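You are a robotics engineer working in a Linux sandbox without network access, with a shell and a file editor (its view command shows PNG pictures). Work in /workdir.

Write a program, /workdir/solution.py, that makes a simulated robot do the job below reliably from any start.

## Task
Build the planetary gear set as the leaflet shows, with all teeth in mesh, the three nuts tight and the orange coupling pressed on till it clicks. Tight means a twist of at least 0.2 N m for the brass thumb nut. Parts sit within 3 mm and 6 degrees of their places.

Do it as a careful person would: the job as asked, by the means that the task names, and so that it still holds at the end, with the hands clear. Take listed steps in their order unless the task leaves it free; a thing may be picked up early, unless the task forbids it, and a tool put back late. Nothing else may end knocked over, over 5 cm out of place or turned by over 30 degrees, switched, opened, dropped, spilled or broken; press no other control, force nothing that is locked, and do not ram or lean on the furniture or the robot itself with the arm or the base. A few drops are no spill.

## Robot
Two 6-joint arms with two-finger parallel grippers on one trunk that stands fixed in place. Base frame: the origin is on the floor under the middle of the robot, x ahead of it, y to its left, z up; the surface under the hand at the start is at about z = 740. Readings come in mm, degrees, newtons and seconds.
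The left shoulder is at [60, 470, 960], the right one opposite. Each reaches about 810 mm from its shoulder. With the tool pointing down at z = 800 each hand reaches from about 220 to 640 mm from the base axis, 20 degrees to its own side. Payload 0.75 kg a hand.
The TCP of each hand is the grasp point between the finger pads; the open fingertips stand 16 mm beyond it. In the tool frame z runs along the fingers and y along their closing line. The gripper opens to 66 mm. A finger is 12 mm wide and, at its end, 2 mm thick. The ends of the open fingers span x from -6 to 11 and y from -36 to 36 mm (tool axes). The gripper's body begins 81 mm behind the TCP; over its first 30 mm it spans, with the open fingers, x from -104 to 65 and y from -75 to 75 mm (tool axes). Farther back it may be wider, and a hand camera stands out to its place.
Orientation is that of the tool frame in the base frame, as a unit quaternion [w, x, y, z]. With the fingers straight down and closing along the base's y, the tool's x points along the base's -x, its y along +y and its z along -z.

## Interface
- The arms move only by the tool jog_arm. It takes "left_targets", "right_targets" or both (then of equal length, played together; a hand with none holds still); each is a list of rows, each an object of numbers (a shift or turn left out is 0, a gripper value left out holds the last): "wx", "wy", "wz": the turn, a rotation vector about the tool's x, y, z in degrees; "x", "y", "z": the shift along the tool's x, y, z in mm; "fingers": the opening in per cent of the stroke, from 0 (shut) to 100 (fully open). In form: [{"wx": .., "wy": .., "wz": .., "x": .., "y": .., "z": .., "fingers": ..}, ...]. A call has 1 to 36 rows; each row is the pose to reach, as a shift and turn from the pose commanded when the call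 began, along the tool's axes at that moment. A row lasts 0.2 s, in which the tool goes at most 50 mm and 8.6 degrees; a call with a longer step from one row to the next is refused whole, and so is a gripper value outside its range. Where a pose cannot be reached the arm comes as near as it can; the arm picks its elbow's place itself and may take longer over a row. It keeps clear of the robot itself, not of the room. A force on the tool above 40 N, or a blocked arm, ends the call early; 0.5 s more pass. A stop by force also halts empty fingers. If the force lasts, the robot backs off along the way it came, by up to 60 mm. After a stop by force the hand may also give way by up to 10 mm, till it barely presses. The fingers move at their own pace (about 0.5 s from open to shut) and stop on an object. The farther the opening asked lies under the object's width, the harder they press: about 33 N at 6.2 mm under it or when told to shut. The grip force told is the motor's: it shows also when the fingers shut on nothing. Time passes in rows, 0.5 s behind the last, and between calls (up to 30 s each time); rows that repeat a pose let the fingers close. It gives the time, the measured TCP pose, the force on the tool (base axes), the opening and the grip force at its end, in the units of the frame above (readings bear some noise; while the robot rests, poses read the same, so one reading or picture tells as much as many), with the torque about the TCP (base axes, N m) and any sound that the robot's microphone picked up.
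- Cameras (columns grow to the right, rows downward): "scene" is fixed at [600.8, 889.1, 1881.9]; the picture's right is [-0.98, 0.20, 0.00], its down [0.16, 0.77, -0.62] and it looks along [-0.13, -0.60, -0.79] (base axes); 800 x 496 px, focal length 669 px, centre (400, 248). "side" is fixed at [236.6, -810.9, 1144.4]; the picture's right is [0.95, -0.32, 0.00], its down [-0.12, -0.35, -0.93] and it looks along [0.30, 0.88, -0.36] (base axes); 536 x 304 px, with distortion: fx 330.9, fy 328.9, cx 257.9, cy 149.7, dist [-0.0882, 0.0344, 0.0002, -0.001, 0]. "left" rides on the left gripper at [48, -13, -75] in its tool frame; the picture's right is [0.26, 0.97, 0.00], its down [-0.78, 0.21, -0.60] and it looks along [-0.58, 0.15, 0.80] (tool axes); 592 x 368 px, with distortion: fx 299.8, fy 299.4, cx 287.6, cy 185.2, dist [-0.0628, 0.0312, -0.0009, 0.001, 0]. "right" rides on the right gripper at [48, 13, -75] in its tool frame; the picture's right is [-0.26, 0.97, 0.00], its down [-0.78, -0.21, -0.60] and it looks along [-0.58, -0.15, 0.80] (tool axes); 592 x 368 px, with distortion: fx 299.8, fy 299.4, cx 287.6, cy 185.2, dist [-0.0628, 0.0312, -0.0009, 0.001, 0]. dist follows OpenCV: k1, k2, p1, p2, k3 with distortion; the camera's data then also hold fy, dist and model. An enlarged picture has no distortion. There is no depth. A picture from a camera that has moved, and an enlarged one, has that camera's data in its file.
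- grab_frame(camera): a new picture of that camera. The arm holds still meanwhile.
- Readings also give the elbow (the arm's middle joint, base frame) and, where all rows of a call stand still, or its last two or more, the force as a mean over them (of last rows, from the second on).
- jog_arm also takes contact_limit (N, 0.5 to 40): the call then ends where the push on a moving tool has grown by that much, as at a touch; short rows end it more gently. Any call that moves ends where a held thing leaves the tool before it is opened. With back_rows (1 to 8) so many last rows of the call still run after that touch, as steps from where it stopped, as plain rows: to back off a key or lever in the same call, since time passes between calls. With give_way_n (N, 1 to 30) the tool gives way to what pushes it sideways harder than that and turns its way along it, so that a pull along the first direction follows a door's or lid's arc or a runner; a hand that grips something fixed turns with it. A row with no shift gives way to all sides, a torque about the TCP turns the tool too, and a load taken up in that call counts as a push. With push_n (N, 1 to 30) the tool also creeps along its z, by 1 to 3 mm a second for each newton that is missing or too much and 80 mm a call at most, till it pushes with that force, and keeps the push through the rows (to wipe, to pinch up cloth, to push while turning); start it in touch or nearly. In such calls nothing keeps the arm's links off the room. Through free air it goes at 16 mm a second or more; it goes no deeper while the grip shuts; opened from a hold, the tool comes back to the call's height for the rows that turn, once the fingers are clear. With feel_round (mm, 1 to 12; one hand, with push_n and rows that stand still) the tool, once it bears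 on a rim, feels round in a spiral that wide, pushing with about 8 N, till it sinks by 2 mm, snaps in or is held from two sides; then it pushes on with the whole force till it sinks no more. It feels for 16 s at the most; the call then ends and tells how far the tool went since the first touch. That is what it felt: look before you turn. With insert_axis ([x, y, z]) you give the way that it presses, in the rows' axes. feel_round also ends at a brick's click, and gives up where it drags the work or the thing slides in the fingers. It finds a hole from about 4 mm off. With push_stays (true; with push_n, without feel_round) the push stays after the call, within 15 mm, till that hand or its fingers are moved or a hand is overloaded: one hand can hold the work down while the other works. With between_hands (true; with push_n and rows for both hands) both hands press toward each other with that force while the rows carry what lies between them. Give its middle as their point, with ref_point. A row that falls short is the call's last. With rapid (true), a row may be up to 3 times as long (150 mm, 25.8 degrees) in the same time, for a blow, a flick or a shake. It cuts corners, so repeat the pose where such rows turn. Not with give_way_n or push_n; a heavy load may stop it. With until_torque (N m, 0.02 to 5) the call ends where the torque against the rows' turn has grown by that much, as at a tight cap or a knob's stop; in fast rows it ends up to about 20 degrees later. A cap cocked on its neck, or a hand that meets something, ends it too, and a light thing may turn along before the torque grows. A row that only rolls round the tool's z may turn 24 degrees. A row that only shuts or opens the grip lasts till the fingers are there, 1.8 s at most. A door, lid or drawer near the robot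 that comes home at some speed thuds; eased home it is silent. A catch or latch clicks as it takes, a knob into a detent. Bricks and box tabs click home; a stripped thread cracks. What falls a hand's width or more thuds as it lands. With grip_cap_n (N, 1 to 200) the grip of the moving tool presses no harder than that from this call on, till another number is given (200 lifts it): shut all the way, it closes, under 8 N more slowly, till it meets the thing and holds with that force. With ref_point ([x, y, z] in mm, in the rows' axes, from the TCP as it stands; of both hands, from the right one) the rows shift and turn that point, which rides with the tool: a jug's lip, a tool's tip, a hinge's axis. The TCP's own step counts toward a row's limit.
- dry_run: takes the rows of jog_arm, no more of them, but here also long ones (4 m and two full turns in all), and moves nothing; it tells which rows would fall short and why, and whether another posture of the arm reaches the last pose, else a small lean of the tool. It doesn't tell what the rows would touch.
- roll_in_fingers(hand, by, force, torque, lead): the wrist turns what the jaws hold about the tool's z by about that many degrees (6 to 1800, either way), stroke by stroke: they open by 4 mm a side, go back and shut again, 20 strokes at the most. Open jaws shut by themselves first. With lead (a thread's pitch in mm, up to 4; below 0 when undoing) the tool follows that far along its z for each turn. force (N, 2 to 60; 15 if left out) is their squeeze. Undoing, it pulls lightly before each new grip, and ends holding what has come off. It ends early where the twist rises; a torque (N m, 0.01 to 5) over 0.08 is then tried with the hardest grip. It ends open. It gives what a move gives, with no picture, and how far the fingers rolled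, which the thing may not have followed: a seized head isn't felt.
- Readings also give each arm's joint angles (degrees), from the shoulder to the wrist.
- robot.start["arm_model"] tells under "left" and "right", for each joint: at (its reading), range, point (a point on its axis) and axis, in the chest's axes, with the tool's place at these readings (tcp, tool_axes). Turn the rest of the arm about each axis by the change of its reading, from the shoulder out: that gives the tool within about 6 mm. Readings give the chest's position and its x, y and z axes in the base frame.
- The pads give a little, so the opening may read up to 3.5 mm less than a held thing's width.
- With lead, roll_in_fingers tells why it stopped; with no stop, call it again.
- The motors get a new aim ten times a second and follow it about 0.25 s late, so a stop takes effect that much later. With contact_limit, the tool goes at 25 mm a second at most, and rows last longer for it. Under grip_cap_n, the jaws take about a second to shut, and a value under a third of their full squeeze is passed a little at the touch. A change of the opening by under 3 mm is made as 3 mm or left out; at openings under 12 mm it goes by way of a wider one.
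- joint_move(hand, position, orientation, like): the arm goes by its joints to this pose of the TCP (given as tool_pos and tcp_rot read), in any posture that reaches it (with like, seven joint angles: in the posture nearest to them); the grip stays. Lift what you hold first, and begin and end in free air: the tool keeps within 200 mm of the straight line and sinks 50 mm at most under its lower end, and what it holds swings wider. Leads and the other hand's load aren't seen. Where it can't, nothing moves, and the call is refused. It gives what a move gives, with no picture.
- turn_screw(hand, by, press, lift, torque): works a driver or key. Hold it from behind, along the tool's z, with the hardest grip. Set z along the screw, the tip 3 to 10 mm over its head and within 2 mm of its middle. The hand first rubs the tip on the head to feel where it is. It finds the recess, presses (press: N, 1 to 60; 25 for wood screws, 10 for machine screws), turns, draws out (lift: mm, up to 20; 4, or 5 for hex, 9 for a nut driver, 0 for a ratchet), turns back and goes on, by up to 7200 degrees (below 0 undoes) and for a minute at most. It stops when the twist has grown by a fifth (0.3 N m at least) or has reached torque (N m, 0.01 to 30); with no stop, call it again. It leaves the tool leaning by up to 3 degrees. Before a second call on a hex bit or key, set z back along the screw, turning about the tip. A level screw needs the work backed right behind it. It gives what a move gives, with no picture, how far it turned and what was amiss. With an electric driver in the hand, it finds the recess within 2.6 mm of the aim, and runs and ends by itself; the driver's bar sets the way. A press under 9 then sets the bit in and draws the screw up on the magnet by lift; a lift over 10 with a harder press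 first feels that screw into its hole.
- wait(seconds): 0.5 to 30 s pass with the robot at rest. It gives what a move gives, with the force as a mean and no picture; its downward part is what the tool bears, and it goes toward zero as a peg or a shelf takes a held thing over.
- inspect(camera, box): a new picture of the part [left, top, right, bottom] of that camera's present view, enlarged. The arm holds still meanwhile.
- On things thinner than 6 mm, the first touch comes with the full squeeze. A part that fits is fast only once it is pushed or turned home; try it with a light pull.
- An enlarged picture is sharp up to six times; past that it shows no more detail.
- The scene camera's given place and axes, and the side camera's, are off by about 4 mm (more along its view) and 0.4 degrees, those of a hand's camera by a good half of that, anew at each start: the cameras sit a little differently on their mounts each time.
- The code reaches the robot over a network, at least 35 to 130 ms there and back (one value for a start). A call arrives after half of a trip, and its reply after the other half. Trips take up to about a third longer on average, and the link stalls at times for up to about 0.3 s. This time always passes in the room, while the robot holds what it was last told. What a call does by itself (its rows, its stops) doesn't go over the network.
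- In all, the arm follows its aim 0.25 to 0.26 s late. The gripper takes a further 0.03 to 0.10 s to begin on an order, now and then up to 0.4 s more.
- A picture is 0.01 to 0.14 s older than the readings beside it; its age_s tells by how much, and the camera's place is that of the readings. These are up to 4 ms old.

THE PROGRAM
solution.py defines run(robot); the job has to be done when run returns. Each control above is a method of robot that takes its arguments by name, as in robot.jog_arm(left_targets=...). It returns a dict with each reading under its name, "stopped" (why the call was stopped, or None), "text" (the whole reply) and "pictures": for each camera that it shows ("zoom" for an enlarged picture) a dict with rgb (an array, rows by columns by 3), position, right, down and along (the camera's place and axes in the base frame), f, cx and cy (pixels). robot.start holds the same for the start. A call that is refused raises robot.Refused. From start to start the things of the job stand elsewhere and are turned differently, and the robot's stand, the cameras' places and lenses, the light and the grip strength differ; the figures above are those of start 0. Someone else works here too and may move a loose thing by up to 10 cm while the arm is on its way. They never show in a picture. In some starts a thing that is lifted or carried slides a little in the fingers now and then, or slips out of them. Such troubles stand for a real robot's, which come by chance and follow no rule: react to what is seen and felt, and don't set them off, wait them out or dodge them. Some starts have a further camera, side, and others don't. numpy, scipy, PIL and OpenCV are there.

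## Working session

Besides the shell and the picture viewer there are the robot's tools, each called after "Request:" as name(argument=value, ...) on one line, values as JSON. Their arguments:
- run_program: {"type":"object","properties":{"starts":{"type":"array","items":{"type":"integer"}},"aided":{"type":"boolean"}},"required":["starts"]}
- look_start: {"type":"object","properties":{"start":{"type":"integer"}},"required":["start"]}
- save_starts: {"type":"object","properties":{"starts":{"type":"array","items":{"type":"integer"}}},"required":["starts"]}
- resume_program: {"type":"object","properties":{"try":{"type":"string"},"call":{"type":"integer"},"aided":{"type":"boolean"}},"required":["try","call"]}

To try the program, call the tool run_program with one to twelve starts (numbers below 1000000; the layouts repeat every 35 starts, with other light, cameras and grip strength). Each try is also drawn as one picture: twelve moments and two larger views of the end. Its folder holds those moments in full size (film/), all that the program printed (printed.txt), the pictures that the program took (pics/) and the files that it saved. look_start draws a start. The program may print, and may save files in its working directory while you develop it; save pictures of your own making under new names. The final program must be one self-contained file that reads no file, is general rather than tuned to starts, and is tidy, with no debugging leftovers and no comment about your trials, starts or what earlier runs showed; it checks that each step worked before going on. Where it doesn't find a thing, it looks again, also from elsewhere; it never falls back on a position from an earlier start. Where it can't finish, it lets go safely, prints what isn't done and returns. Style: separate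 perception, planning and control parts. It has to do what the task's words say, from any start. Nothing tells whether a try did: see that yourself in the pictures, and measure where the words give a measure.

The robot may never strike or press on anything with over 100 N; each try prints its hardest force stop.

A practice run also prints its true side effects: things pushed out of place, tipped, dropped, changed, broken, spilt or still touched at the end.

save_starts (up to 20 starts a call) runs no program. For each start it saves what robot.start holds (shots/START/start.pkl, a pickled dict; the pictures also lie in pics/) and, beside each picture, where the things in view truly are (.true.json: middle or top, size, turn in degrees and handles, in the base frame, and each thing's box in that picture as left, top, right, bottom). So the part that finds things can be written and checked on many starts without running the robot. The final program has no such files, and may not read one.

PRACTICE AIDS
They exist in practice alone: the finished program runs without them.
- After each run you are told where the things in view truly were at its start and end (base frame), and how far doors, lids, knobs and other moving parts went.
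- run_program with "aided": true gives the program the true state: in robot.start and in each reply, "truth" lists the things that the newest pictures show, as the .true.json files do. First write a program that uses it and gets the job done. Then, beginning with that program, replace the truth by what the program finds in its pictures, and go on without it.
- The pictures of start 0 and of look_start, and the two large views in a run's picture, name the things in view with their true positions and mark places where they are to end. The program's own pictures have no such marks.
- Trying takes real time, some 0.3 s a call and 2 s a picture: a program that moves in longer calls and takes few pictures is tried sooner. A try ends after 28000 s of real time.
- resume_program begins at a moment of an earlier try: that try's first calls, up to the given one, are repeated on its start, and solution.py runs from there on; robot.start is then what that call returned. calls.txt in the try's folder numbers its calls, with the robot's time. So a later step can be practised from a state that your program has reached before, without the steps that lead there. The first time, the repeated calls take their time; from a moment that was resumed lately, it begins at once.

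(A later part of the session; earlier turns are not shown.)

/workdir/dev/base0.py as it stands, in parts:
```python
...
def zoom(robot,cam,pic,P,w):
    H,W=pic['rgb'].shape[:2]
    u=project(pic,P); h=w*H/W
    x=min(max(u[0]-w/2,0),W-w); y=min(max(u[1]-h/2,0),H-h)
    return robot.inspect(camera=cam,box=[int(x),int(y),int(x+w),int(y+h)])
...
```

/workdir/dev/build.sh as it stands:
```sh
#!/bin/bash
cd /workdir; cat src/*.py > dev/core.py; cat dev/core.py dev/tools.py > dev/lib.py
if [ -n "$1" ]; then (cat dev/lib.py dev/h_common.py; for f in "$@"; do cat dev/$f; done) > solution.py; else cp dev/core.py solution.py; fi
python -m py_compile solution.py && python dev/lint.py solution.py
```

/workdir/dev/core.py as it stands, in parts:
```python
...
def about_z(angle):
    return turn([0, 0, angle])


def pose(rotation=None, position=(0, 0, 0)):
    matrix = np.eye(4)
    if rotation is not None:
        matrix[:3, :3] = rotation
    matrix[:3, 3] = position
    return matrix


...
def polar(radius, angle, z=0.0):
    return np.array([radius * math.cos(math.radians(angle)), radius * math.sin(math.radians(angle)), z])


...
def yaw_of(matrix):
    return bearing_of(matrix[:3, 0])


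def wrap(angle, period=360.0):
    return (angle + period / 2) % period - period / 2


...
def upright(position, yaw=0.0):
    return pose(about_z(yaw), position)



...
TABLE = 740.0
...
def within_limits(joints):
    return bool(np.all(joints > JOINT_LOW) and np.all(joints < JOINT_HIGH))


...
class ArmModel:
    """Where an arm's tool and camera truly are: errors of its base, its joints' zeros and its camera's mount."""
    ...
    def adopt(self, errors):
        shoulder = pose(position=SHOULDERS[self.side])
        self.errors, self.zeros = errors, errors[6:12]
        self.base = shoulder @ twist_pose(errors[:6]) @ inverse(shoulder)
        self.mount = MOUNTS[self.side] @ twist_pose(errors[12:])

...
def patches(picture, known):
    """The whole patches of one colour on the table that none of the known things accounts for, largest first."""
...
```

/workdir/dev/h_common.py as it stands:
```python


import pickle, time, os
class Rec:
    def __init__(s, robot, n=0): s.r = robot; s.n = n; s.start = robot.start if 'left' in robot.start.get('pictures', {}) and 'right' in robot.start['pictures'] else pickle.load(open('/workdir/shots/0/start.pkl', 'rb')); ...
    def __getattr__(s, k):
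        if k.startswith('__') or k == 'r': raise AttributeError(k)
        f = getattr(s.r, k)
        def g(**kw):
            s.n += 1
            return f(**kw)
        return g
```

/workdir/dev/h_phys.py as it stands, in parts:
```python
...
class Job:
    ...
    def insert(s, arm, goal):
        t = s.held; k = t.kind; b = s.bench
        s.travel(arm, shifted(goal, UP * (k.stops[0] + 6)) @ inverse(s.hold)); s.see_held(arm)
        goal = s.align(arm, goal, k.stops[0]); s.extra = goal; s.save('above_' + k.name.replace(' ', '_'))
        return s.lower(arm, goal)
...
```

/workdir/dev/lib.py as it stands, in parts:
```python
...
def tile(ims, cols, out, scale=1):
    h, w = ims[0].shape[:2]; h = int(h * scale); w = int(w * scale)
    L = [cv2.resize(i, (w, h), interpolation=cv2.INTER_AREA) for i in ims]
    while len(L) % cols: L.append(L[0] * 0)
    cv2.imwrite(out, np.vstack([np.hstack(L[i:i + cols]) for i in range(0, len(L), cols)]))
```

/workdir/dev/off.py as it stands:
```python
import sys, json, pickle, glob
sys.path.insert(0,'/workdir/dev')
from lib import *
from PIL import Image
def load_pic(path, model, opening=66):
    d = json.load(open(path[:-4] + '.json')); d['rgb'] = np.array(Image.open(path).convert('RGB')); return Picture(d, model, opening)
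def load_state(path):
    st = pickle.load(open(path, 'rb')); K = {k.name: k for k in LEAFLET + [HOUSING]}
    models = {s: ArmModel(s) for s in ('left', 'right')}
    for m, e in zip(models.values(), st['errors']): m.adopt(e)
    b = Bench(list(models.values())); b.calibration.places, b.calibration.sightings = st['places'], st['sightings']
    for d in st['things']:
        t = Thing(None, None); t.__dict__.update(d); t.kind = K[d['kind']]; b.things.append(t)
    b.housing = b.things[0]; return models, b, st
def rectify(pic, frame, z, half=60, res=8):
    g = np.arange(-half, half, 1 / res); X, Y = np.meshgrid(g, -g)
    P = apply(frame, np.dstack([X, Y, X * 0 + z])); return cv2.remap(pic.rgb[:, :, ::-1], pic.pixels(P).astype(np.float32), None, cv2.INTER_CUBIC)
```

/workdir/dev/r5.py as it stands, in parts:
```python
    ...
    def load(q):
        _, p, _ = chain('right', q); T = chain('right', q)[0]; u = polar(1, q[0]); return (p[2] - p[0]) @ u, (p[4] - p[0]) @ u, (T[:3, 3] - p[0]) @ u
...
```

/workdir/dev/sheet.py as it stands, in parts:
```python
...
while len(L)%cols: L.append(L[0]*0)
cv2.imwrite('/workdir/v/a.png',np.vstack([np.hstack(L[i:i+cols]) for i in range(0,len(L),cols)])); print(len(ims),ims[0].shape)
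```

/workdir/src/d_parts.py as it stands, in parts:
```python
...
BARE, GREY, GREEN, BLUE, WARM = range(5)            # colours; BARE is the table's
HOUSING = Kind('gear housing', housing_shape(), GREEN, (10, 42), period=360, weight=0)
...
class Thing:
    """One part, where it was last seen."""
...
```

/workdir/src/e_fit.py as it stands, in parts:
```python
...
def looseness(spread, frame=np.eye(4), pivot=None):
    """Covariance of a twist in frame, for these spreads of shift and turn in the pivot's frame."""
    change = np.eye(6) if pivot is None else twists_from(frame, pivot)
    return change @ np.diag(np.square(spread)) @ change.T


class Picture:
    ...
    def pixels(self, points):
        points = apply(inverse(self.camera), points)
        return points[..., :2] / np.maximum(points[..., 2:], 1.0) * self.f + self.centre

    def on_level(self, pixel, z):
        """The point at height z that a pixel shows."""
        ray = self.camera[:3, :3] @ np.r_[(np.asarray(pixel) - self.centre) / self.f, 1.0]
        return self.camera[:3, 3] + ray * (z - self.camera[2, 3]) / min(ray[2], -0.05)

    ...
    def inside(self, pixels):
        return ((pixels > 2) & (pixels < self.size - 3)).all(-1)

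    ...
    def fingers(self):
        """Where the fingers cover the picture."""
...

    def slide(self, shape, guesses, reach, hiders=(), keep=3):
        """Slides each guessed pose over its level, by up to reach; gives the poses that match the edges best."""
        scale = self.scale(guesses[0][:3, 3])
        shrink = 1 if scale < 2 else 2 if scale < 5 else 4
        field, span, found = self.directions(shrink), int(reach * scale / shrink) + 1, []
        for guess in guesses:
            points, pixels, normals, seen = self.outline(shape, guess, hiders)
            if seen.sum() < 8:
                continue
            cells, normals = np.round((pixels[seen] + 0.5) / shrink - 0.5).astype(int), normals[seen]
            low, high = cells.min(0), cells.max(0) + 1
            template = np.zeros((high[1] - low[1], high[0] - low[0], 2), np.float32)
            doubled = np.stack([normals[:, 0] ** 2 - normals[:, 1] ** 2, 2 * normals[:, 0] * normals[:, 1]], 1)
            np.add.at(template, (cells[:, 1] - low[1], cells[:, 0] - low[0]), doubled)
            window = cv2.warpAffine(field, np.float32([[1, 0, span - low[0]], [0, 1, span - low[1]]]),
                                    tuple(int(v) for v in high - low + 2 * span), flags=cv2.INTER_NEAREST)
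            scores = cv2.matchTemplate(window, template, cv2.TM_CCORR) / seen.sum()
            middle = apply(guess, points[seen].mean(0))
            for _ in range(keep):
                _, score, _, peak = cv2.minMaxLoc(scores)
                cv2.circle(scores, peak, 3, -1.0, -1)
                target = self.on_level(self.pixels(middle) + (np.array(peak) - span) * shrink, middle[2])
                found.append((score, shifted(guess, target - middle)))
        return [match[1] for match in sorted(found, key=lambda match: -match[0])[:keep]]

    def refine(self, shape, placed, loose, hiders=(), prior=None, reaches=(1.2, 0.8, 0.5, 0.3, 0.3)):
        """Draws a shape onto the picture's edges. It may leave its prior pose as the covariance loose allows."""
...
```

View /workdir/v/leaflet.png

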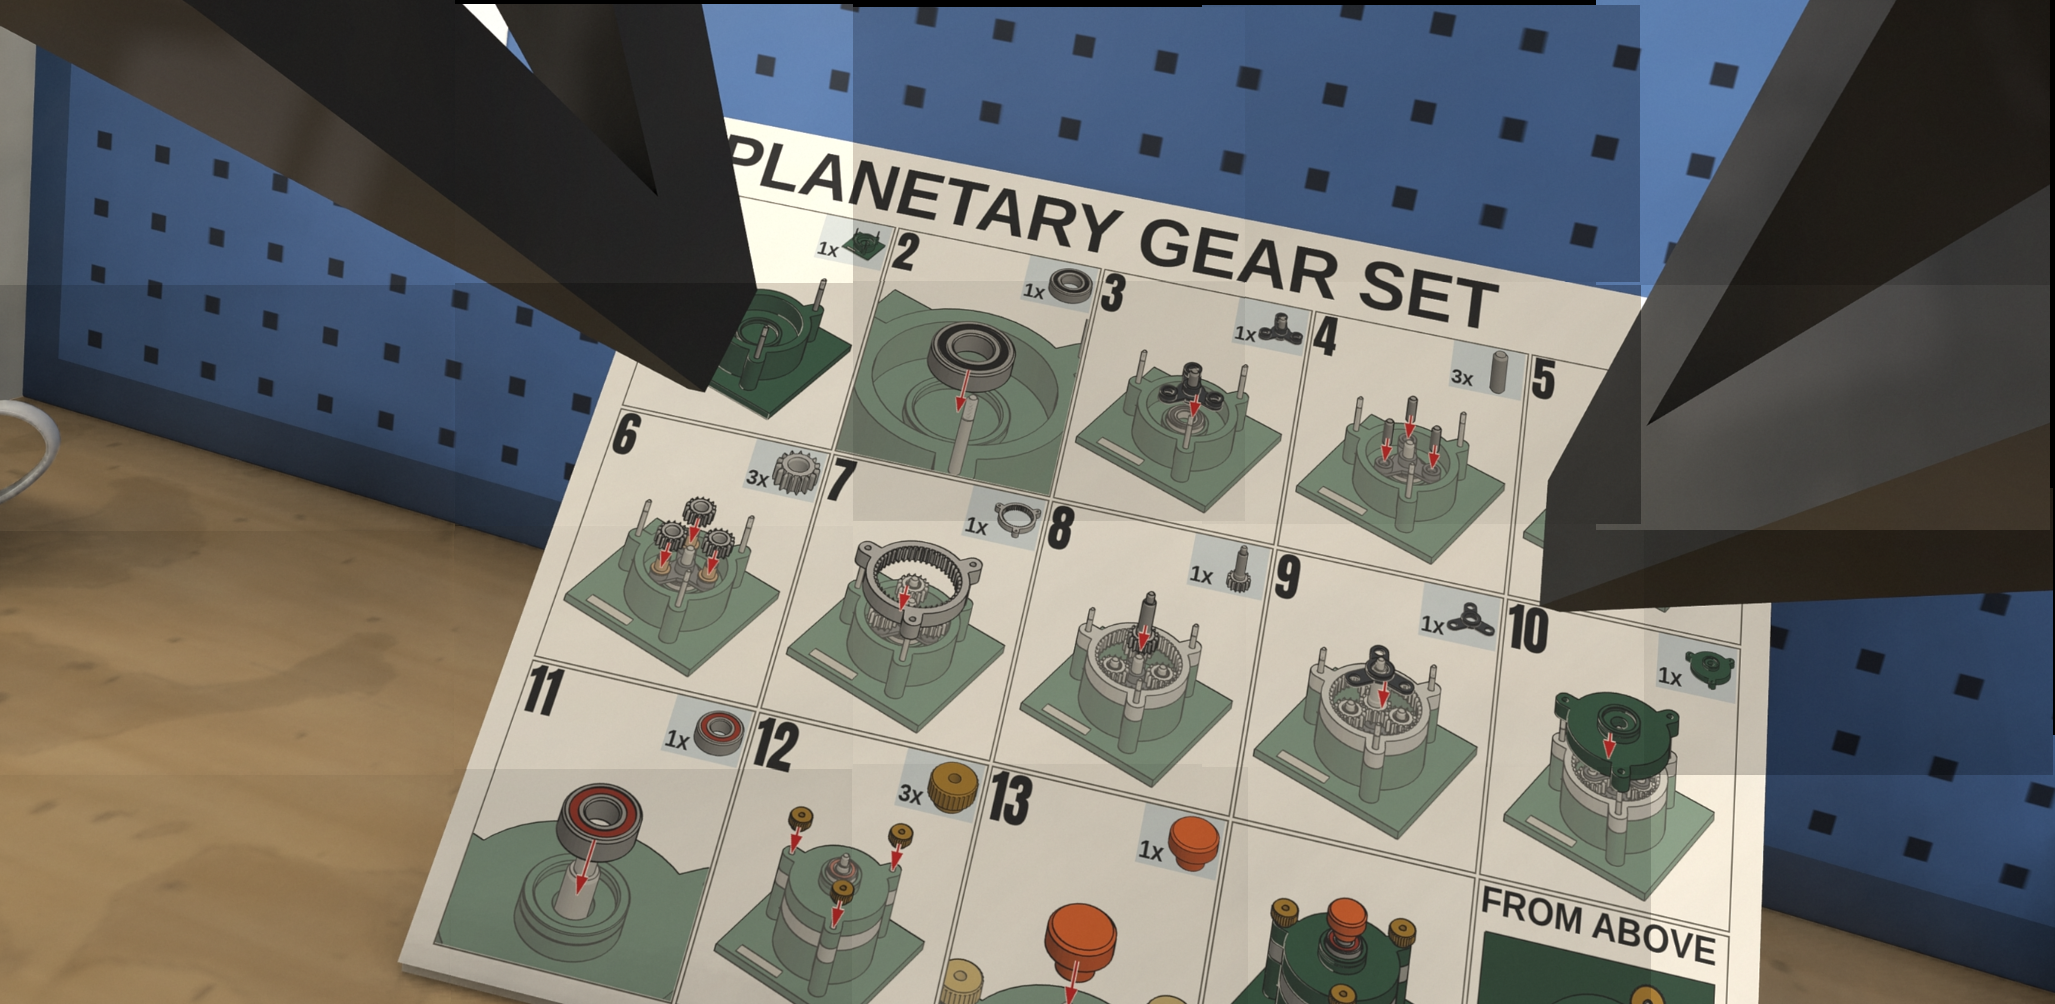

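View /workdir/start0/pics/000_scene.png

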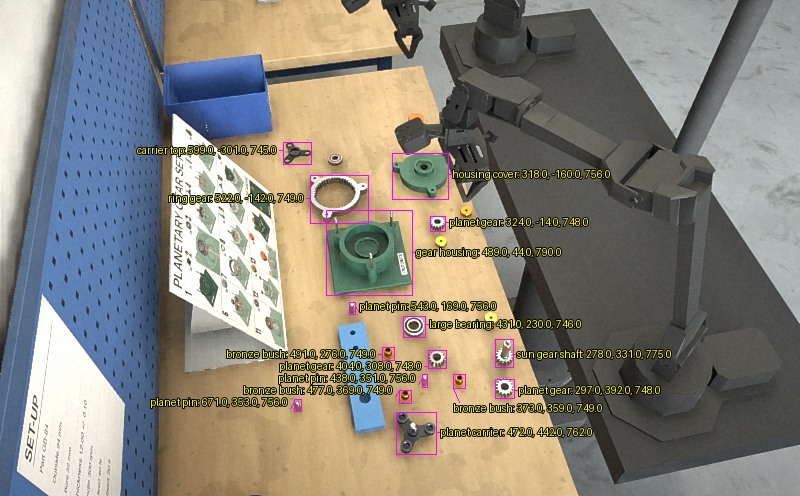

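```bash
cd /workdir; for k in 2 9 13 17 18 1 10; do echo "== $k"; cat runs/036_start$k/printed.txt | head -8; ls runs/036_start$k/pics | grep png | head -12 | tr '\n' ' '; echo; done; cat dev/plan_view.py; cat shots/0/pics/000_scene.true.json | head -c 900
```

```text
== 2
right spot [490.92  56.41 770.  ] 0.61 n155 1.4s 33.20998155272586
[0.77 0.76 0.76 0.79 0.78] [498.67 113.51 740.  ] 31.457848469874886
left spot [463.49 161.96 770.  ] 0.27 n242 0.9s -27.580177466376643
left spot [356.45 -83.81 770.  ] 0.30 n58 0.8s 37.22819132475598
left spot [539.54  68.17 770.  ] 0.77 n289 1.6s -89.3687104105061
Traceback (most recent call last):
000_left.png 000_right.png 000_scene.png 000_side.png 007_zoom.png 008_zoom.png 011_zoom.png 013_zoom.png 016_zoom.png 019_zoom.png 021_zoom.png 024_zoom.png 
== 9
right spot [498.57 118.99 770.  ] 0.28 n134 2.1s -31.149194041048535
[0.31 0.39 0.23 0.31 0.34] [498.18 184.34 740.  ] -31.171424147188695
left spot [442.26 269.4  770.  ] 0.17 n318 1.4s -129.04053328718692
left spot [534.63 172.3  770.  ] 0.68 n320 1.4s 95.17663473360574
Traceback (most recent call last):
000_left.png 000_right.png 000_scene.png 000_side.png 007_zoom.png 008_zoom.png 011_zoom.png 013_zoom.png 016_zoom.png 019_zoom.png 021_zoom.png 024_zoom.png 
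== 13
right spot [482.58  67.99 770.  ] 0.28 n148 1.7s -163.09703171389413
right spot [ 441.75 -116.57  770.  ] 0.12 n200 0.8s -169.17227226329348
[0.17 0.15 0.13 0.13 0.19] [454.16 -47.1  740.  ] -169.17612840056447
left spot [533.97 129.47 770.  ] 0.66 n251 0.9s 84.02917893969634
[0.17 0.15 0.11 0.16 0.13] [457.43 -30.66 740.  ] -170.96457938518807
95.2
000_left.png 000_right.png 000_scene.png 000_side.png 007_zoom.png 008_zoom.png 009_zoom.png 012_zoom.png 015_zoom.png 017_zoom.png 020_zoom.png 023_zoom.png 
== 17
right spot [ 537.58 -128.96  770.  ] 0.46 n244 0.8s -83.08470394601946
right spot [454.65 -36.04 770.  ] 0.17 n293 0.9s 51.51633912283563
right spot [ 763.88 -255.64  770.  ] 0.25 n136 1.4s -177.31556704123042
[0.25 0.27 0.24 0.27 0.29] [ 703.21 -223.55  740.  ] -177.47592389971032
left spot [ 1997.31 -1482.33   770.  ] 0.20 n271 0.5s 81.57649956053157
Traceback (most recent call last):
000_left.png 000_right.png 000_scene.png 000_side.png 008_zoom.png 009_zoom.png 010_zoom.png 011_zoom.png 014_zoom.png 016_zoom.png 019_zoom.png 022_zoom.png 
== 18
right spot [605.53  16.85 770.  ] 0.31 n310 1.5s 140.5129689689483
right spot [ 461.1  -131.49  770.  ] 0.18 n163 0.8s -79.93702260333838
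Traceback (most recent call last):
  File "solution.py", line 1200, in run
000_left.png 000_right.png 000_scene.png 000_side.png 008_zoom.png 009_zoom.png 010_zoom.png 013_zoom.png 015_zoom.png 018_zoom.png 021_zoom.png 
== 1
right spot [494.45  87.34 770.  ] 0.35 n112 2.2s 3.3690008314997044
[0.31 0.28 0.24 0.32 0.25] [477.93 143.43 740.  ] 3.2788006488423442
left spot [452.2  208.06 770.  ] 0.24 n252 1.5s -94.67387519926065
left spot [324.49 -40.94 770.  ] 0.26 n86 1.0s 144.25213517512447
left spot [518.82 106.42 770.  ] 0.74 n300 1.5s -94.18759096800363
Traceback (most recent call last):
000_left.png 000_right.png 000_scene.png 000_side.png 008_zoom.png 009_zoom.png 011_zoom.png 014_zoom.png 016_zoom.png 019_zoom.png 021_zoom.png 024_zoom.png 
== 10
right spot [509.67  19.42 770.  ] 0.78 n254 2.1s -86.09424802771164
[0.81 0.78 0.79 0.81 0.79] [475.21  16.46 740.  ] -86.49529882611994
left spot [510.13   0.65 770.  ] 0.77 n294 2.1s -84.87706428230946
[0.77 0.74 0.79 0.77 0.81] [469.41  19.43 740.  ] -86.0337375910125
92.2
000_left.png 000_right.png 000_scene.png 000_side.png 008_zoom.png 009_zoom.png 011_zoom.png 014_zoom.png 016_zoom.png 019_zoom.png 021_zoom.png 024_zoom.png 
import json,cv2,numpy as np,pickle,sys
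sys.path.insert(0,'dev')
S=0.42
X0,X1,Y0,Y1=150,850,-650,750
def topview(i):
    s=pickle.load(open(f'shots/{i}/start.pkl','rb')); p=s['pictures']['scene']
    xs=X1-np.arange(int((X1-X0)*S))/S; ys=Y1-np.arange(int((Y1-Y0)*S))/S
    X,Y=np.meshgrid(xs,ys,indexing='ij'); d=np.stack([X,Y,np.full_like(X,745)],-1)-p['position']
    z=d@p['along']; u=d@p['right']/z*p['f']+p['cx']; v=d@p['down']/z*p['f']+p['cy']
    im=cv2.remap(p['rgb'][:,:,::-1],u.astype(np.float32),v.astype(np.float32),cv2.INTER_LINEAR)
    px=lambda x,y:(int((Y1-y)*S),int((X1-x)*S))
    for t in json.load(open(f'shots/{i}/pics/000_scene.true.json'))['things']:
        cv2.circle(im,px(*t['centre'][:2]),int(max(t['size'][:2])/2*S)+2,(255,0,255),1)
    for y in (470,-470): cv2.circle(im,px(60,y),int(590*S),(0,255,255),1)
    cv2.putText(im,str(i),(5,20),0,0.7,(0,0,255),2)
    return im
L=[topview(i) for i in map(int,sys.argv[1:])]
cv2.imwrite('v/a.png',np.vstack([np.hstack(L[k:k+3]) for k in range(0,len(L),3)]))
{"time_s": 0.0, "things": [{"name": "gear housing", "centre": [489.0, 44.0, 790.0], "size": [168.0, 160.0, 101.0], "yaw": -92.0, "tilt": 0, "foot_top_z": [740.0, 841.0], "box": [326, 210, 412, 295]}, {"name": "large bearing", "centre": [431.0, 230.0, 746.0], "size": [42.0, 42.0, 12.0], "yaw": -111.0, "tilt": 0, "foot_top_z": [740.0, 752.0], "box": [403, 316, 425, 337]}, {"name": "planet carrier", "centre": [472.0, 442.0, 762.0], "size": [65.0, 72.0, 44.0], "yaw": 176.0, "tilt": 0, "foot_top_z": [740.0, 784.0], "box": [396, 412, 436, 454]}, {"name": "planet pin", "centre": [543.0, 169.0, 756.0], "size": [10.0, 10.0, 33.0], "yaw": -72.0, "tilt": 0, "foot_top_z": [740.0, 773.0], "box": [349, 302, 355, 314]}, {"name": "bronze bush", "centre": [491.0, 276.0, 749.0], "size": [22.0, 22.0, 17.0], "yaw": 170.0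, "tilt": 0, "foot_top_z": [740.0, 757.0], "box": [382, 347, 394, 360]}, {"name": "plane
```

```bash
cd /workdir; python - <<'E'
import re
p='src/e_fit.py'; s=open(p).read()
s=s.replace('''    def slide(self, shape, guesses, reach, hiders=(), keep=3):
        """Slides each guessed pose over its level, by up to reach; gives the poses that match the edges best."""
        scale = self.scale(guesses[0][:3, 3])
        shrink = 1 if scale < 2 else 2 if scale < 5 else 4
''','''    def slide(self, shape, guesses, reach, hiders=(), keep=3, grain=1.0):
        """Slides each guessed pose over its level, by up to reach; gives the poses that match the edges best."""
        scale = self.scale(guesses[0][:3, 3])
        shrink = int(np.clip(round(0.75 * grain * scale), 1, 8))
''')
open(p,'w').write(s)
E
dev/build.sh; cat > dev/t1.py <<'E'
from off import *
import time
def blobs(picture):
    mask = cv2.morphologyEx((picture.colours == GREEN).astype(np.uint8), cv2.MORPH_OPEN, np.ones((3, 3)))
    n, lab, st, cen = cv2.connectedComponentsWithStats(mask); out = []
    for (l, t, w, h, a), c in zip(st[1:], cen[1:]):
        p = picture.on_level(c, TABLE + 20); out.append((a / picture.scale(p) ** 2, p))
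    return sorted(out, key=lambda x: -x[0])
def fit(picture, guess, reach, turns, grain, keep):
    loose = looseness((20, 20, 20, 5, 5, 10))
    def settle(start): return picture.refine(HOUSING.shape, start, loose, reaches=(7, 5, 4, 3, 2, 1.5, 1, 0.5, 0.3))
    best = max((settle(s) for s in picture.slide(HOUSING.shape, [guess @ pose(about_z(a)) for a in turns], reach, keep=keep, grain=grain)), key=merit_of)
    return max((settle(best.pose @ pose(about_z(a))) for a in (0, 120, 240)), key=merit_of)
res = {}
for k in (2, 9, 13, 17, 18, 1, 10, 16, 25, 34):
    H = [t for t in json.load(open(f'/workdir/shots/{k}/pics/000_scene.true.json'))['things'] if t['name'] == 'gear housing'][0]; n = 0
    for path in sorted(glob.glob(f'/workdir/runs/036_start{k}/pics/*zoom.png')):
        d = json.load(open(path[:-4] + '.json')); best = None
        for side in ('left', 'right'):
            p = load_pic(path, ArmModel(side))
            if abs(p.joints[3]) < 100 and np.linalg.norm(p.camera[:3, 3] - d['position']) < 1 and within_limits(p.joints): best = p if best is None or abs(p.joints[0]) < abs(best.joints[0]) else best
        p = best
        if p is None: continue
        px = p.pixels(np.array(H['centre']) + [polar(80, a, -30) for a in range(0, 360, 30)])
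        if not p.inside(px).all() or p.fingers[px[:, 1].astype(int), px[:, 0].astype(int)].mean() > 0.2: continue
        n += 1
        if n > 4: break
        b = blobs(p)
        if not b: continue
        line = f'{k} {path[-12:-9]} sc{p.scale(b[0][1]):.1f} area {b[0][0]:.0f} {b[1][0] if len(b) > 1 else 0:.0f} off {np.linalg.norm(b[0][1][:2] - H["centre"][:2]):.0f}'
        for grain, keep in ((1, 5), (2.5, 5), (4, 5)):
            t0 = time.time(); f = fit(p, upright([*b[0][1][:2], TABLE]), 40, range(0, 360, 5), grain, keep); line += f' | {f.score:.2f} n{f.count} {wrap(yaw_of(f.pose) - H["yaw"]):4.0f} {time.time() - t0:.1f}s'
        print(line)
E
cd dev; OMP_NUM_THREADS=1 python t1.py
```

```text
2 042 sc1.0 area 18214 2225 off 17 | 0.80 n300   -0 0.7s | 0.80 n300   -0 0.4s | 0.80 n300   -0 0.4s
9 011 sc1.7 area 15440 337 off 39 | 0.38 n285   -1 1.3s | 0.38 n285   -1 0.5s | 0.38 n285   -1 0.4s
9 013 sc1.7 area 15970 924 off 37 | 0.35 n287  114 1.5s | 0.35 n288   -5 0.5s | 0.76 n277   -2 0.4s
9 019 sc2.1 area 4520 2428 off 77 | 0.25 n249  157 0.8s | 0.27 n242 -106 0.5s | 0.24 n229 -103 0.4s
9 021 sc2.0 area 12840 465 off 37 | 0.38 n262   -1 1.8s | 0.39 n257   -2 0.5s | 0.22 n229  178 0.3s
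13 060 sc0.9 area 16606 2120 off 10 | 0.79 n328   -1 0.6s | 0.79 n328   -1 0.4s | 0.79 n328   -1 0.4s
13 062 sc1.8 area 17981 7 off 6 | 0.79 n324   -2 1.5s | 0.79 n324   -2 0.5s | 0.79 n324   -2 0.4s
17 027 sc0.8 area 14429 3930 off 22 | 0.84 n329   -1 0.6s | 0.84 n329   -1 0.6s | 0.84 n329   -1 0.4s
17 029 sc1.7 area 17208 0 off 25 | 0.82 n327   -1 1.2s | 0.83 n328   -1 0.5s | 0.82 n328   -1 0.4s
18 008 sc0.8 area 17299 4878 off 22 | 0.81 n307   -0 0.6s | 0.81 n307   -0 0.6s | 0.81 n307   -0 0.4s
18 009 sc1.9 area 17777 40 off 21 | 0.80 n307    0 1.5s | 0.81 n307    0 0.5s | 0.81 n307    0 0.4s
1 043 sc1.0 area 18504 4077 off 9 | 0.77 n312   -1 0.8s | 0.77 n312   -1 0.4s | 0.77 n312   -1 0.3s
10 008 sc1.0 area 13046 377 off 16 | 0.80 n266    0 0.8s | 0.80 n266    0 0.4s | 0.80 n266    0 0.3s
10 042 sc1.0 area 16060 3100 off 20 | 0.80 n301    1 0.7s | 0.80 n301    1 0.4s | 0.80 n301    1 0.3s
10 059 sc0.9 area 14222 3715 off 27 | 0.74 n270    1 0.6s | 0.74 n270    1 0.4s | 0.52 n276   98 0.3s
16 024 sc0.8 area 13784 1009 off 18 | 0.82 n268    2 0.6s | 0.82 n268    2 0.3s | 0.82 n268    2 0.4s
16 026 sc1.7 area 14831 552 off 21 | 0.82 n264    2 1.4s | 0.82 n264    2 0.5s | 0.82 n264    2 0.3s
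16 043 sc1.0 area 16630 2035 off 15 | 0.77 n279   -3 0.7s | 0.77 n279   -3 0.4s | 0.78 n279   -3 0.3s
25 024 sc0.8 area 15330 2576 off 6 | 0.83 n324    1 0.6s | 0.83 n324    1 0.3s | 0.83 n324    1 0.4s
25 026 sc1.7 area 16300 104 off 7 | 0.80 n322    1 1.4s | 0.80 n322    1 0.4s | 0.80 n322    1 0.3s
25 042 sc1.0 area 18774 969 off 22 | 0.83 n295   -4 0.7s | 0.83 n295   -4 0.4s | 0.83 n295   -4 0.3s
34 042 sc1.0 area 18645 2837 off 20 | 0.75 n314   -1 0.7s | 0.75 n314   -1 0.5s | 0.75 n314   -1 0.4s
```

```bash
cd /workdir; cat > dev/t2.py <<'E'
from off import *
k = int(sys.argv[1]); d = f'/workdir/runs/036_start{k}'; st = pickle.load(open(d + '/survey.pkl', 'rb'))
models = {s: ArmModel(s) for s in ('left', 'right')}
for m, e in zip(models.values(), st['errors']): m.adopt(e)
H = Thing(HOUSING, st['housing']); ims = []
for view in st['tiles']:
    side, n = view[0]; p = load_pic(f'{d}/pics/{n:03d}_zoom.png', models[side]); im = p.rgb[:, :, ::-1].copy()
    for q in patches(p, [H]):
        cv2.circle(im, tuple(int(v) for v in q.pixel), int(q.radius * p.scale(p.on_level(q.pixel, TABLE))) + 3, [(0,0,0),(255,255,255),(0,255,0),(255,0,0),(0,0,255)][q.colour], 1)
    ims.append(im)
tile(ims, 3, '/workdir/v/a.png')
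E
cd dev; OMP_NUM_THREADS=1 python t2.py 25
```

```text
(no output)
```

View /workdir/v/a.png

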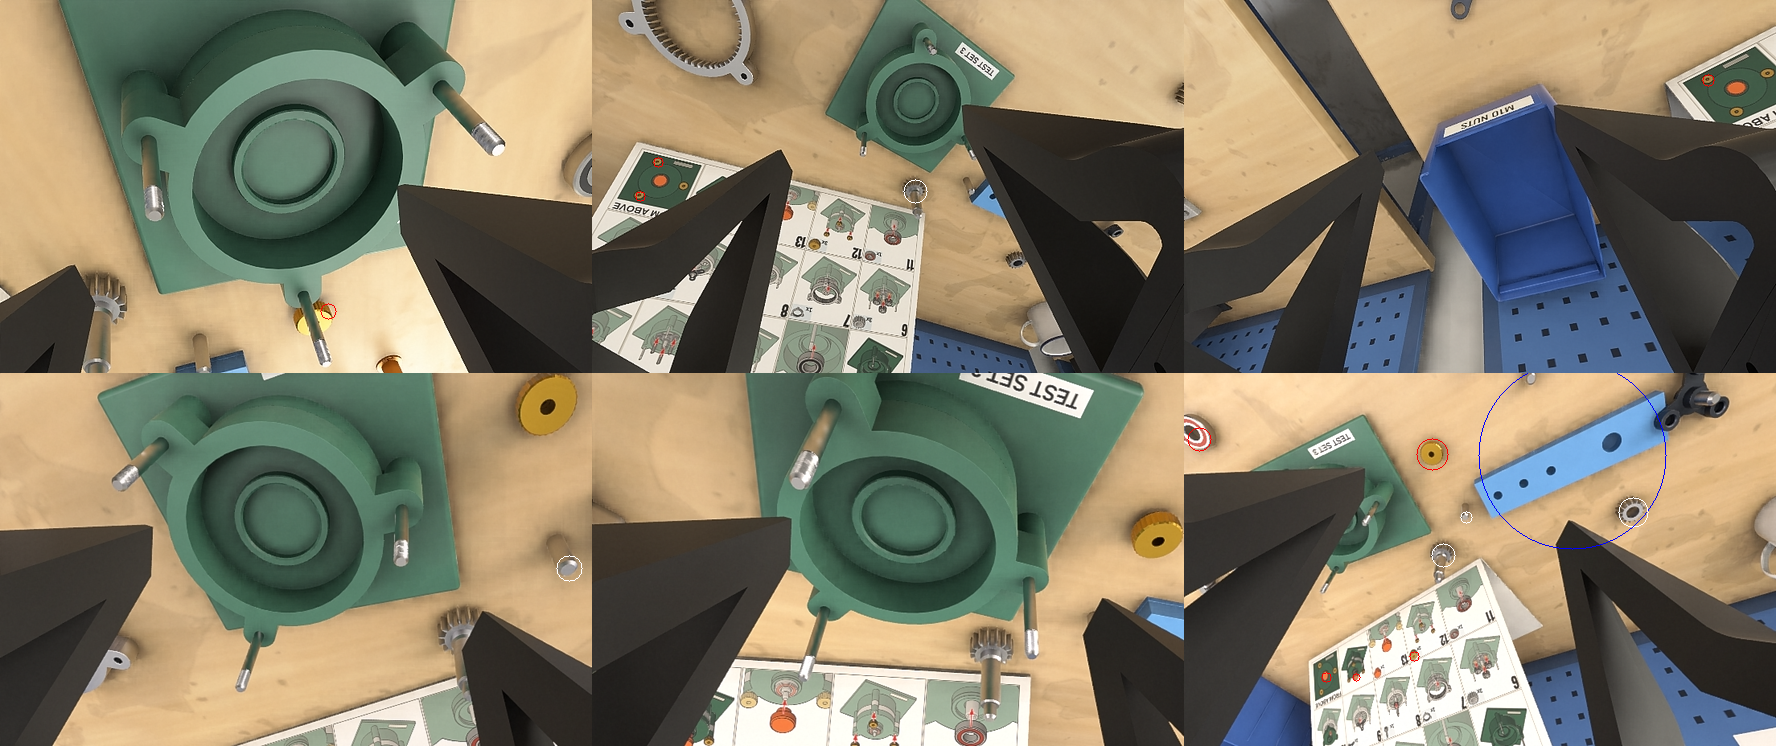

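```bash
cd /workdir; python -c "
import pickle
for k in (10,16,25,34): print(pickle.load(open(f'runs/036_start{k}/survey.pkl','rb'))['tiles'])"; ls runs/036_start25/pics | grep png | tr '\n' ' '; sed -n 1,75p runs/036_start25/calls.txt | cut -c1-60 | tr '\n' ';'
```

```text
[[('right', 19), ('right', 20), ('right', 21), ('right', 22)], [('right', 24), ('right', 25), ('right', 26), ('right', 27)], [('right', 29), ('right', 30), ('right', 31), ('right', 32)], [('left', 48), ('left', 49), ('left', 50), ('left', 51)], [('left', 53), ('left', 54), ('left', 55), ('left', 56)], [('left', 58), ('left', 59), ('left', 60), ('left', 61)]]
[[('right', 19), ('right', 20), ('right', 21), ('right', 22)], [('right', 24), ('right', 25), ('right', 26), ('right', 27)], [('right', 29), ('right', 30), ('right', 31), ('right', 32)], [('left', 48), ('left', 49), ('left', 50), ('left', 51)], [('left', 53), ('left', 54), ('left', 55), ('left', 56)], [('left', 58), ('left', 59), ('left', 60), ('left', 61)]]
[[('right', 19), ('right', 20), ('right', 21), ('right', 22)], [('right', 24), ('right', 25), ('right', 26), ('right', 27)], [('right', 29), ('right', 30), ('right', 31), ('right', 32)], [('left', 49), ('left', 50), ('left', 51), ('left', 52)], [('left', 54), ('left', 55), ('left', 56), ('left', 57)], [('left', 59), ('left', 60), ('left', 61), ('left', 62)]]
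[[('right', 19), ('right', 20), ('right', 21), ('right', 22)], [('right', 24), ('right', 25), ('right', 26), ('right', 27)], [('right', 29), ('right', 30), ('right', 31), ('right', 32)], [('left', 50), ('left', 51), ('left', 52), ('left', 53)], [('left', 55), ('left', 56), ('left', 57), ('left', 58)], [('left', 60), ('left', 61), ('left', 62), ('left', 63)]]
000_left.png 000_right.png 000_scene.png 000_side.png 008_zoom.png 009_zoom.png 011_zoom.png 014_zoom.png 016_zoom.png 019_zoom.png 021_zoom.png 024_zoom.png 025_zoom.png 026_zoom.png 027_zoom.png 029_zoom.png 030_zoom.png 031_zoom.png 032_zoom.png 035_zoom.png 036_zoom.png 037_zoom.png 038_zoom.png 042_zoom.png 043_zoom.png 044_zoom.png 046_zoom.png 049_zoom.png 051_zoom.png 054_zoom.png 056_zoom.png 059_zoom.png 060_zoom.png 061_zoom.png 062_zoom.png 064_zoom.png 065_zoom.png 066_zoom.png 067_zoom.png 070_zoom.png 071_zoom.png 072_zoom.png 073_zoom.png 1 0.8 s joint_move;2 5.4 s jog_arm;3 6.1 s joint_move;4 8.9 s jog_arm;5 13.7 s jog_arm;6 13.7 s inspect;7 13.8 s inspect;8 17.6 s jog_arm;9 17.6 s inspect;10 20.1 s jog_arm;11 20.2 s inspect;12 23.5 s jog_arm;13 23.5 s inspect;14 29.6 s jog_arm;15 29.7 s inspect;16 34.5 s jog_arm;17 34.6 s inspect;18 39.3 s jog_arm;19 39.4 s inspect;20 39.4 s inspect;21 39.5 s inspect;22 39.5 s inspect;23 43.9 s jog_arm;24 44.0 s inspect;25 44.0 s inspect;26 44.1 s inspect;27 44.2 s inspect;28 48.0 s jog_arm;29 48.0 s inspect;30 48.0 s inspect;31 48.1 s inspect;32 48.2 s inspect;33 50.4 s jog_arm;34 55.5 s jog_arm;35 55.6 s inspect;36 55.7 s inspect;37 56.6 s inspect;38 60.0 s jog_arm;39 60.1 s inspect;40 62.6 s jog_arm;41 62.7 s inspect;42 67.0 s jog_arm;43 67.0 s inspect;44 73.0 s jog_arm;45 73.0 s inspect;46 77.5 s jog_arm;47 77.5 s inspect;48 81.7 s jog_arm;49 81.7 s inspect;50 81.8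 s inspect;51 81.8 s inspect;52 81.9 s inspect;53 86.3 s jog_arm;54 86.3 s inspect;55 86.4 s inspect;56 86.5 s inspect;57 86.5 s inspect;58 90.3 s jog_arm;59 90.3 s inspect;60 90.4 s inspect;61 90.5 s inspect;62 90.5 s inspect;63 92.9 s jog_arm;
```

```bash
cd /workdir; cat >> dev/off.py <<'E'
def pic_map(d):
    calls = [int(l.split()[0]) for l in open(d + '/calls.txt') if l.split()[-1] == 'inspect']
    return dict(zip(calls, sorted(glob.glob(d + '/pics/*zoom.png'), key=lambda p: int(p.split('/')[-1].split('_')[0]))))
E
sed -i "s|load_pic(f'{d}/pics/{n:03d}_zoom.png'|load_pic(pic_map(d)[n]|" dev/t2.py; cd dev; OMP_NUM_THREADS=1 python t2.py 25
```

```text
(no output)
```

View /workdir/v/a.png

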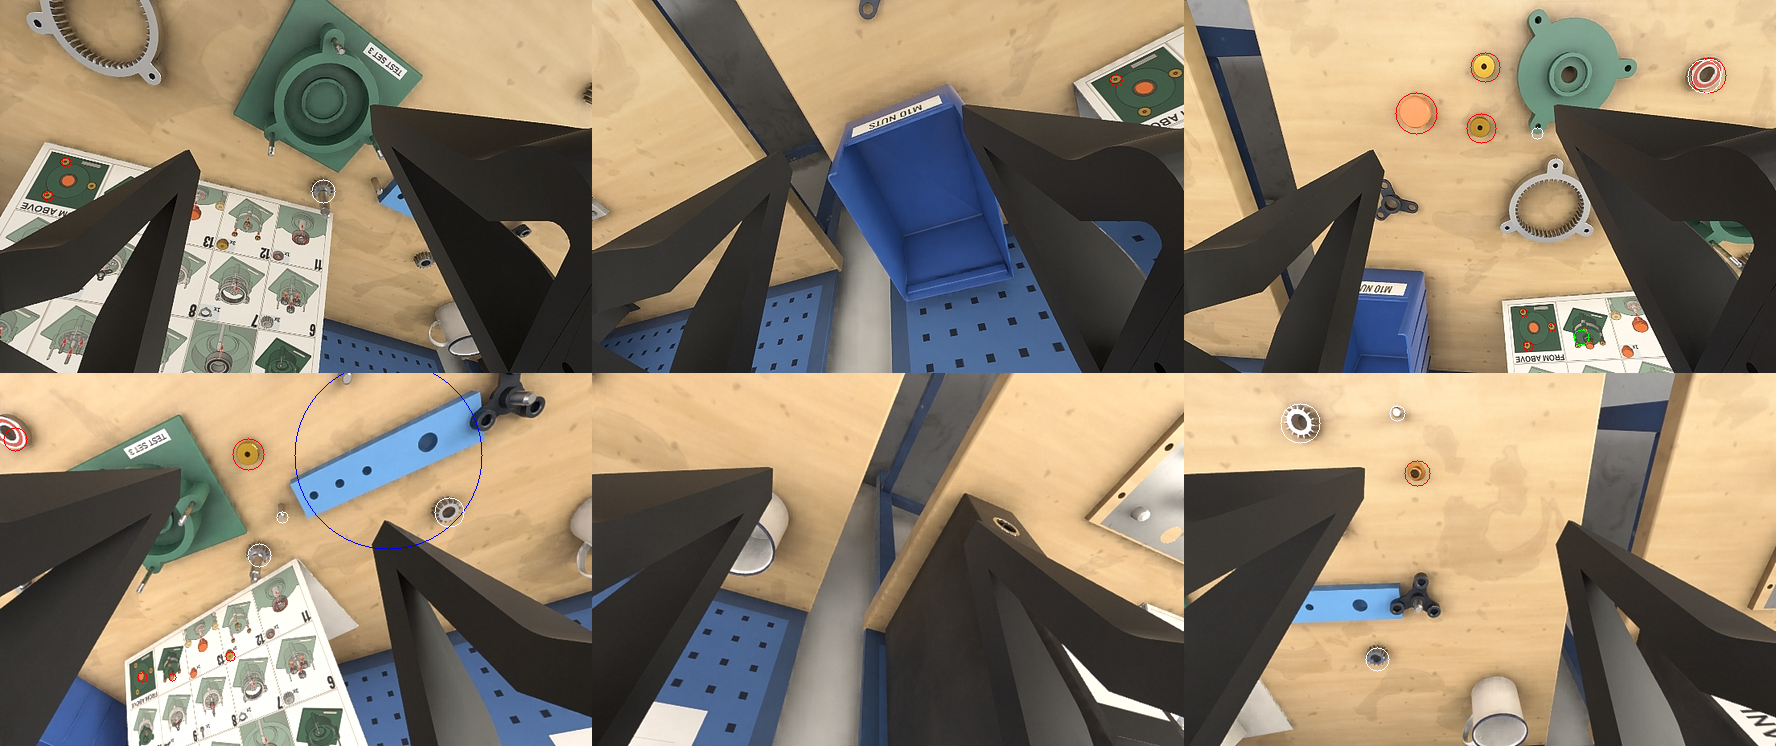

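```bash
cd /workdir; python - <<'E'
import pickle, numpy as np, cv2, sys
sys.path.insert(0,'dev')
from lib import *
P=[]
for i in range(35):
    p=pickle.load(open(f'shots/{i}/start.pkl','rb'))['pictures']['scene']; P.append(p)
    print(i, np.array(p['position']).round(), p['rgb'].shape[1::-1], round(p['f']), 'dist' in p, end=' | ')
tile([cv2.resize(P[i]['rgb'][:,:,::-1],(800,496)) for i in (1,2,3,4,5,6,7,8,9,11,13,18)],4,'v/a.png',0.6)
E
```

```text
0 [ 601.  889. 1882.] (800, 496) 669 False | 1 [  -7.  808. 1943.] (800, 496) 628 False | 2 [ 631. 1153. 1639.] (800, 496) 681 False | 3 [ 249.  808. 1507.] (800, 496) 560 False | 4 [ 103.  719. 1486.] (800, 496) 516 False | 5 [ 201. -803. 1428.] (800, 496) 612 False | 6 [  92. 1029. 1659.] (800, 496) 681 False | 7 [ 117. -394. 1680.] (800, 496) 654 False | 8 [ 726.  682. 1553.] (800, 496) 496 False | 9 [ 149.  928. 1552.] (800, 496) 508 False | 10 [-204. 1146. 2117.] (800, 496) 681 False | 11 [  63.  997. 1390.] (800, 496) 558 False | 12 [-284. 1072. 1568.] (800, 496) 681 False | 13 [  97.  901. 1432.] (800, 496) 561 False | 14 [ 116.  708. 1654.] (800, 496) 507 False | 15 [ 249.  936. 1458.] (800, 496) 525 False | 16 [  -9. -518. 1664.] (800, 496) 628 False | 17 [ 228.  642. 1603.] (800, 496) 455 False | 18 [  72.  996. 2222.] (800, 496) 681 False | 19 [ 266.  763. 1564.] (800, 496) 503 False | 20 [ 202. 1252. 1582.] (800, 496) 681 False | 21 [ 752.  644. 1661.] (800, 496) 582 False | 22 [-276. -696. 1883.] (800, 496) 681 False | 23 [ 250.  774. 1378.] (800, 496) 553 False | 24 [ -39. 1128. 1614.] (800, 496) 681 False | 25 [ 685.  614. 1558.] (800, 496) 514 False | 26 [  -7. -639. 1905.] (800, 496) 681 False | 27 [ -40. -646. 1985.] (800, 496) 681 False | 28 [ 762.  680. 1445.] (800, 496) 490 False | 29 [   2.  871. 1392.]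 (800, 496) 620 False | 30 [ 236.  753. 1467.] (800, 496) 522 False | 31 [ 754. 1087. 1684.] (800, 496) 681 False | 32 [ 146.  844. 1407.] (800, 496) 606 False | 33 [-115. 1236. 1585.] (800, 496) 681 False | 34 [ 310.  899. 1422.] (800, 496) 479 False | 
```

View /workdir/v/a.png

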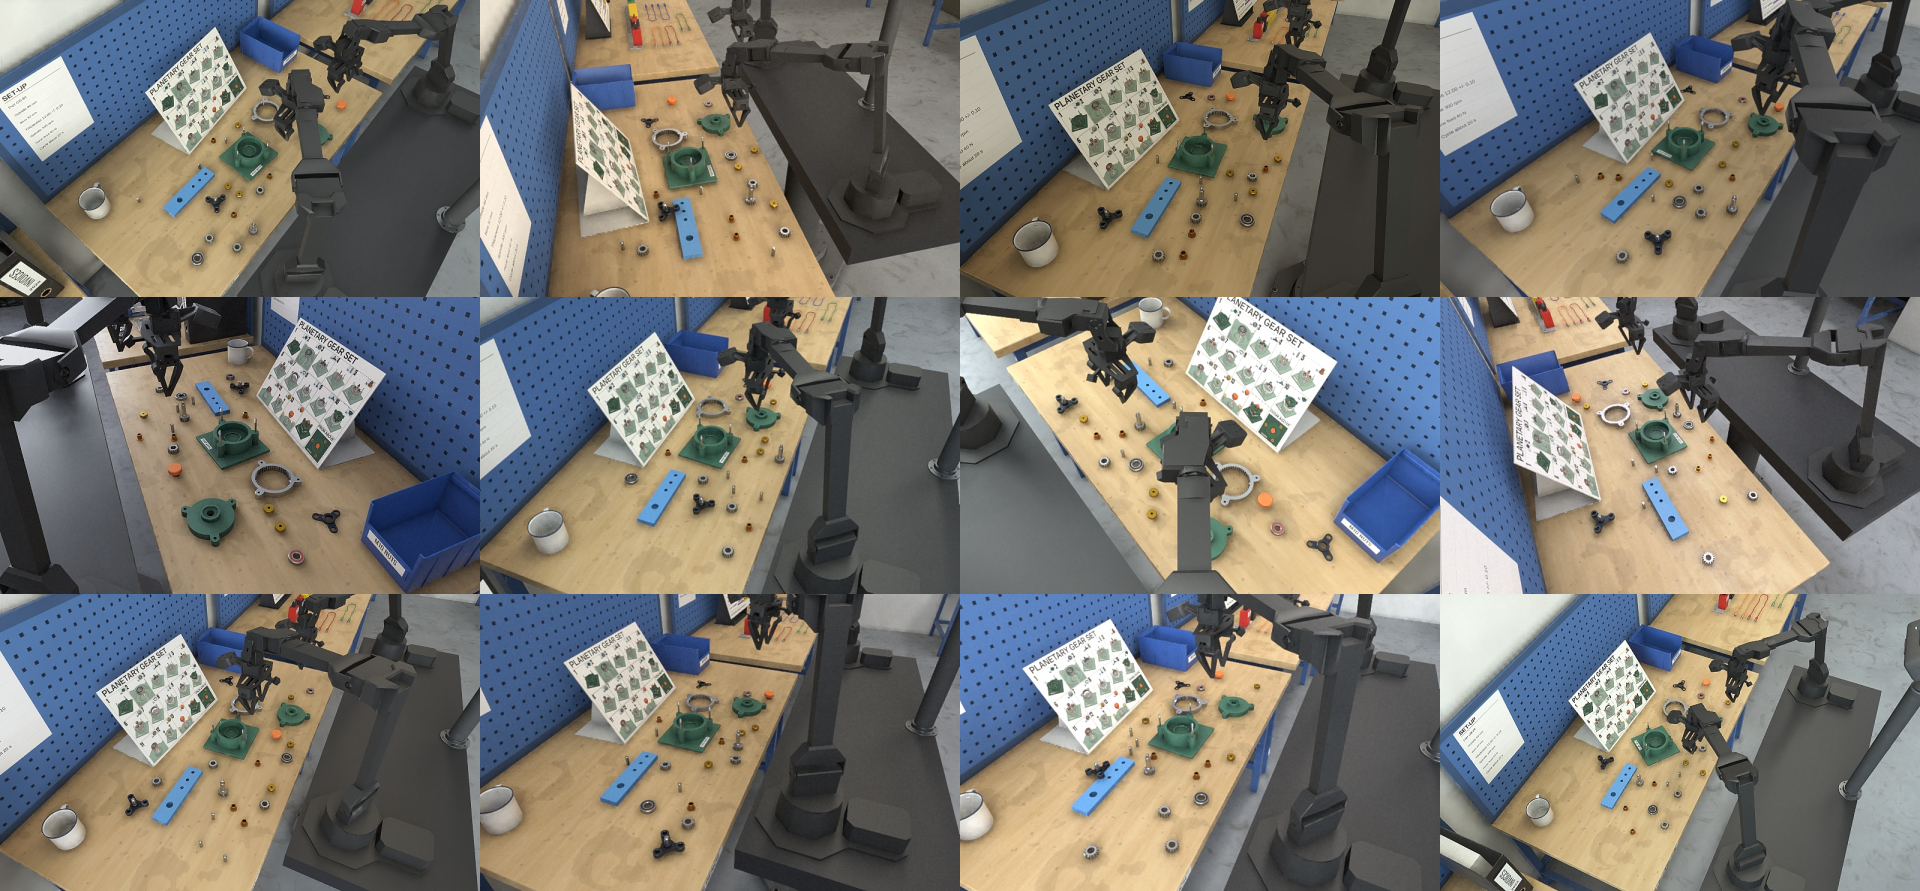

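```bash
cd /workdir; cat > dev/t3.py <<'E'
from off import *
ims = []
for k, idx in ((10, (0, 3)), (16, (2, 3)), (25, (3, 5)), (34, (0, 3))):
    d = f'/workdir/runs/036_start{k}'; st = pickle.load(open(d + '/survey.pkl', 'rb'))
    models = {s: ArmModel(s) for s in ('left', 'right')}
    for m, e in zip(models.values(), st['errors']): m.adopt(e)
    for i in idx:
        side, n = st['tiles'][i][0]; p = load_pic(pic_map(d)[n], models[side]); ims.append(p.rgb[:, :, ::-1].copy())
        c = np.uint8([(150,190,220),(128,128,128),(0,200,0),(255,0,0),(0,0,255)])[p.colours]; c[p.fingers] = 0; ims.append(c)
tile(ims, 4, '/workdir/v/a.png', 0.8)
for o in (0, 20, 40, 66):
    print(o, load_pic(pic_map(d)[n], models[side], o).fingers.mean())
E
cd dev; OMP_NUM_THREADS=1 python t3.py
```

```text
0 0.5453907325556119
20 0.4986549887689298
40 0.43941109339902906
66 0.34805448880515905
```

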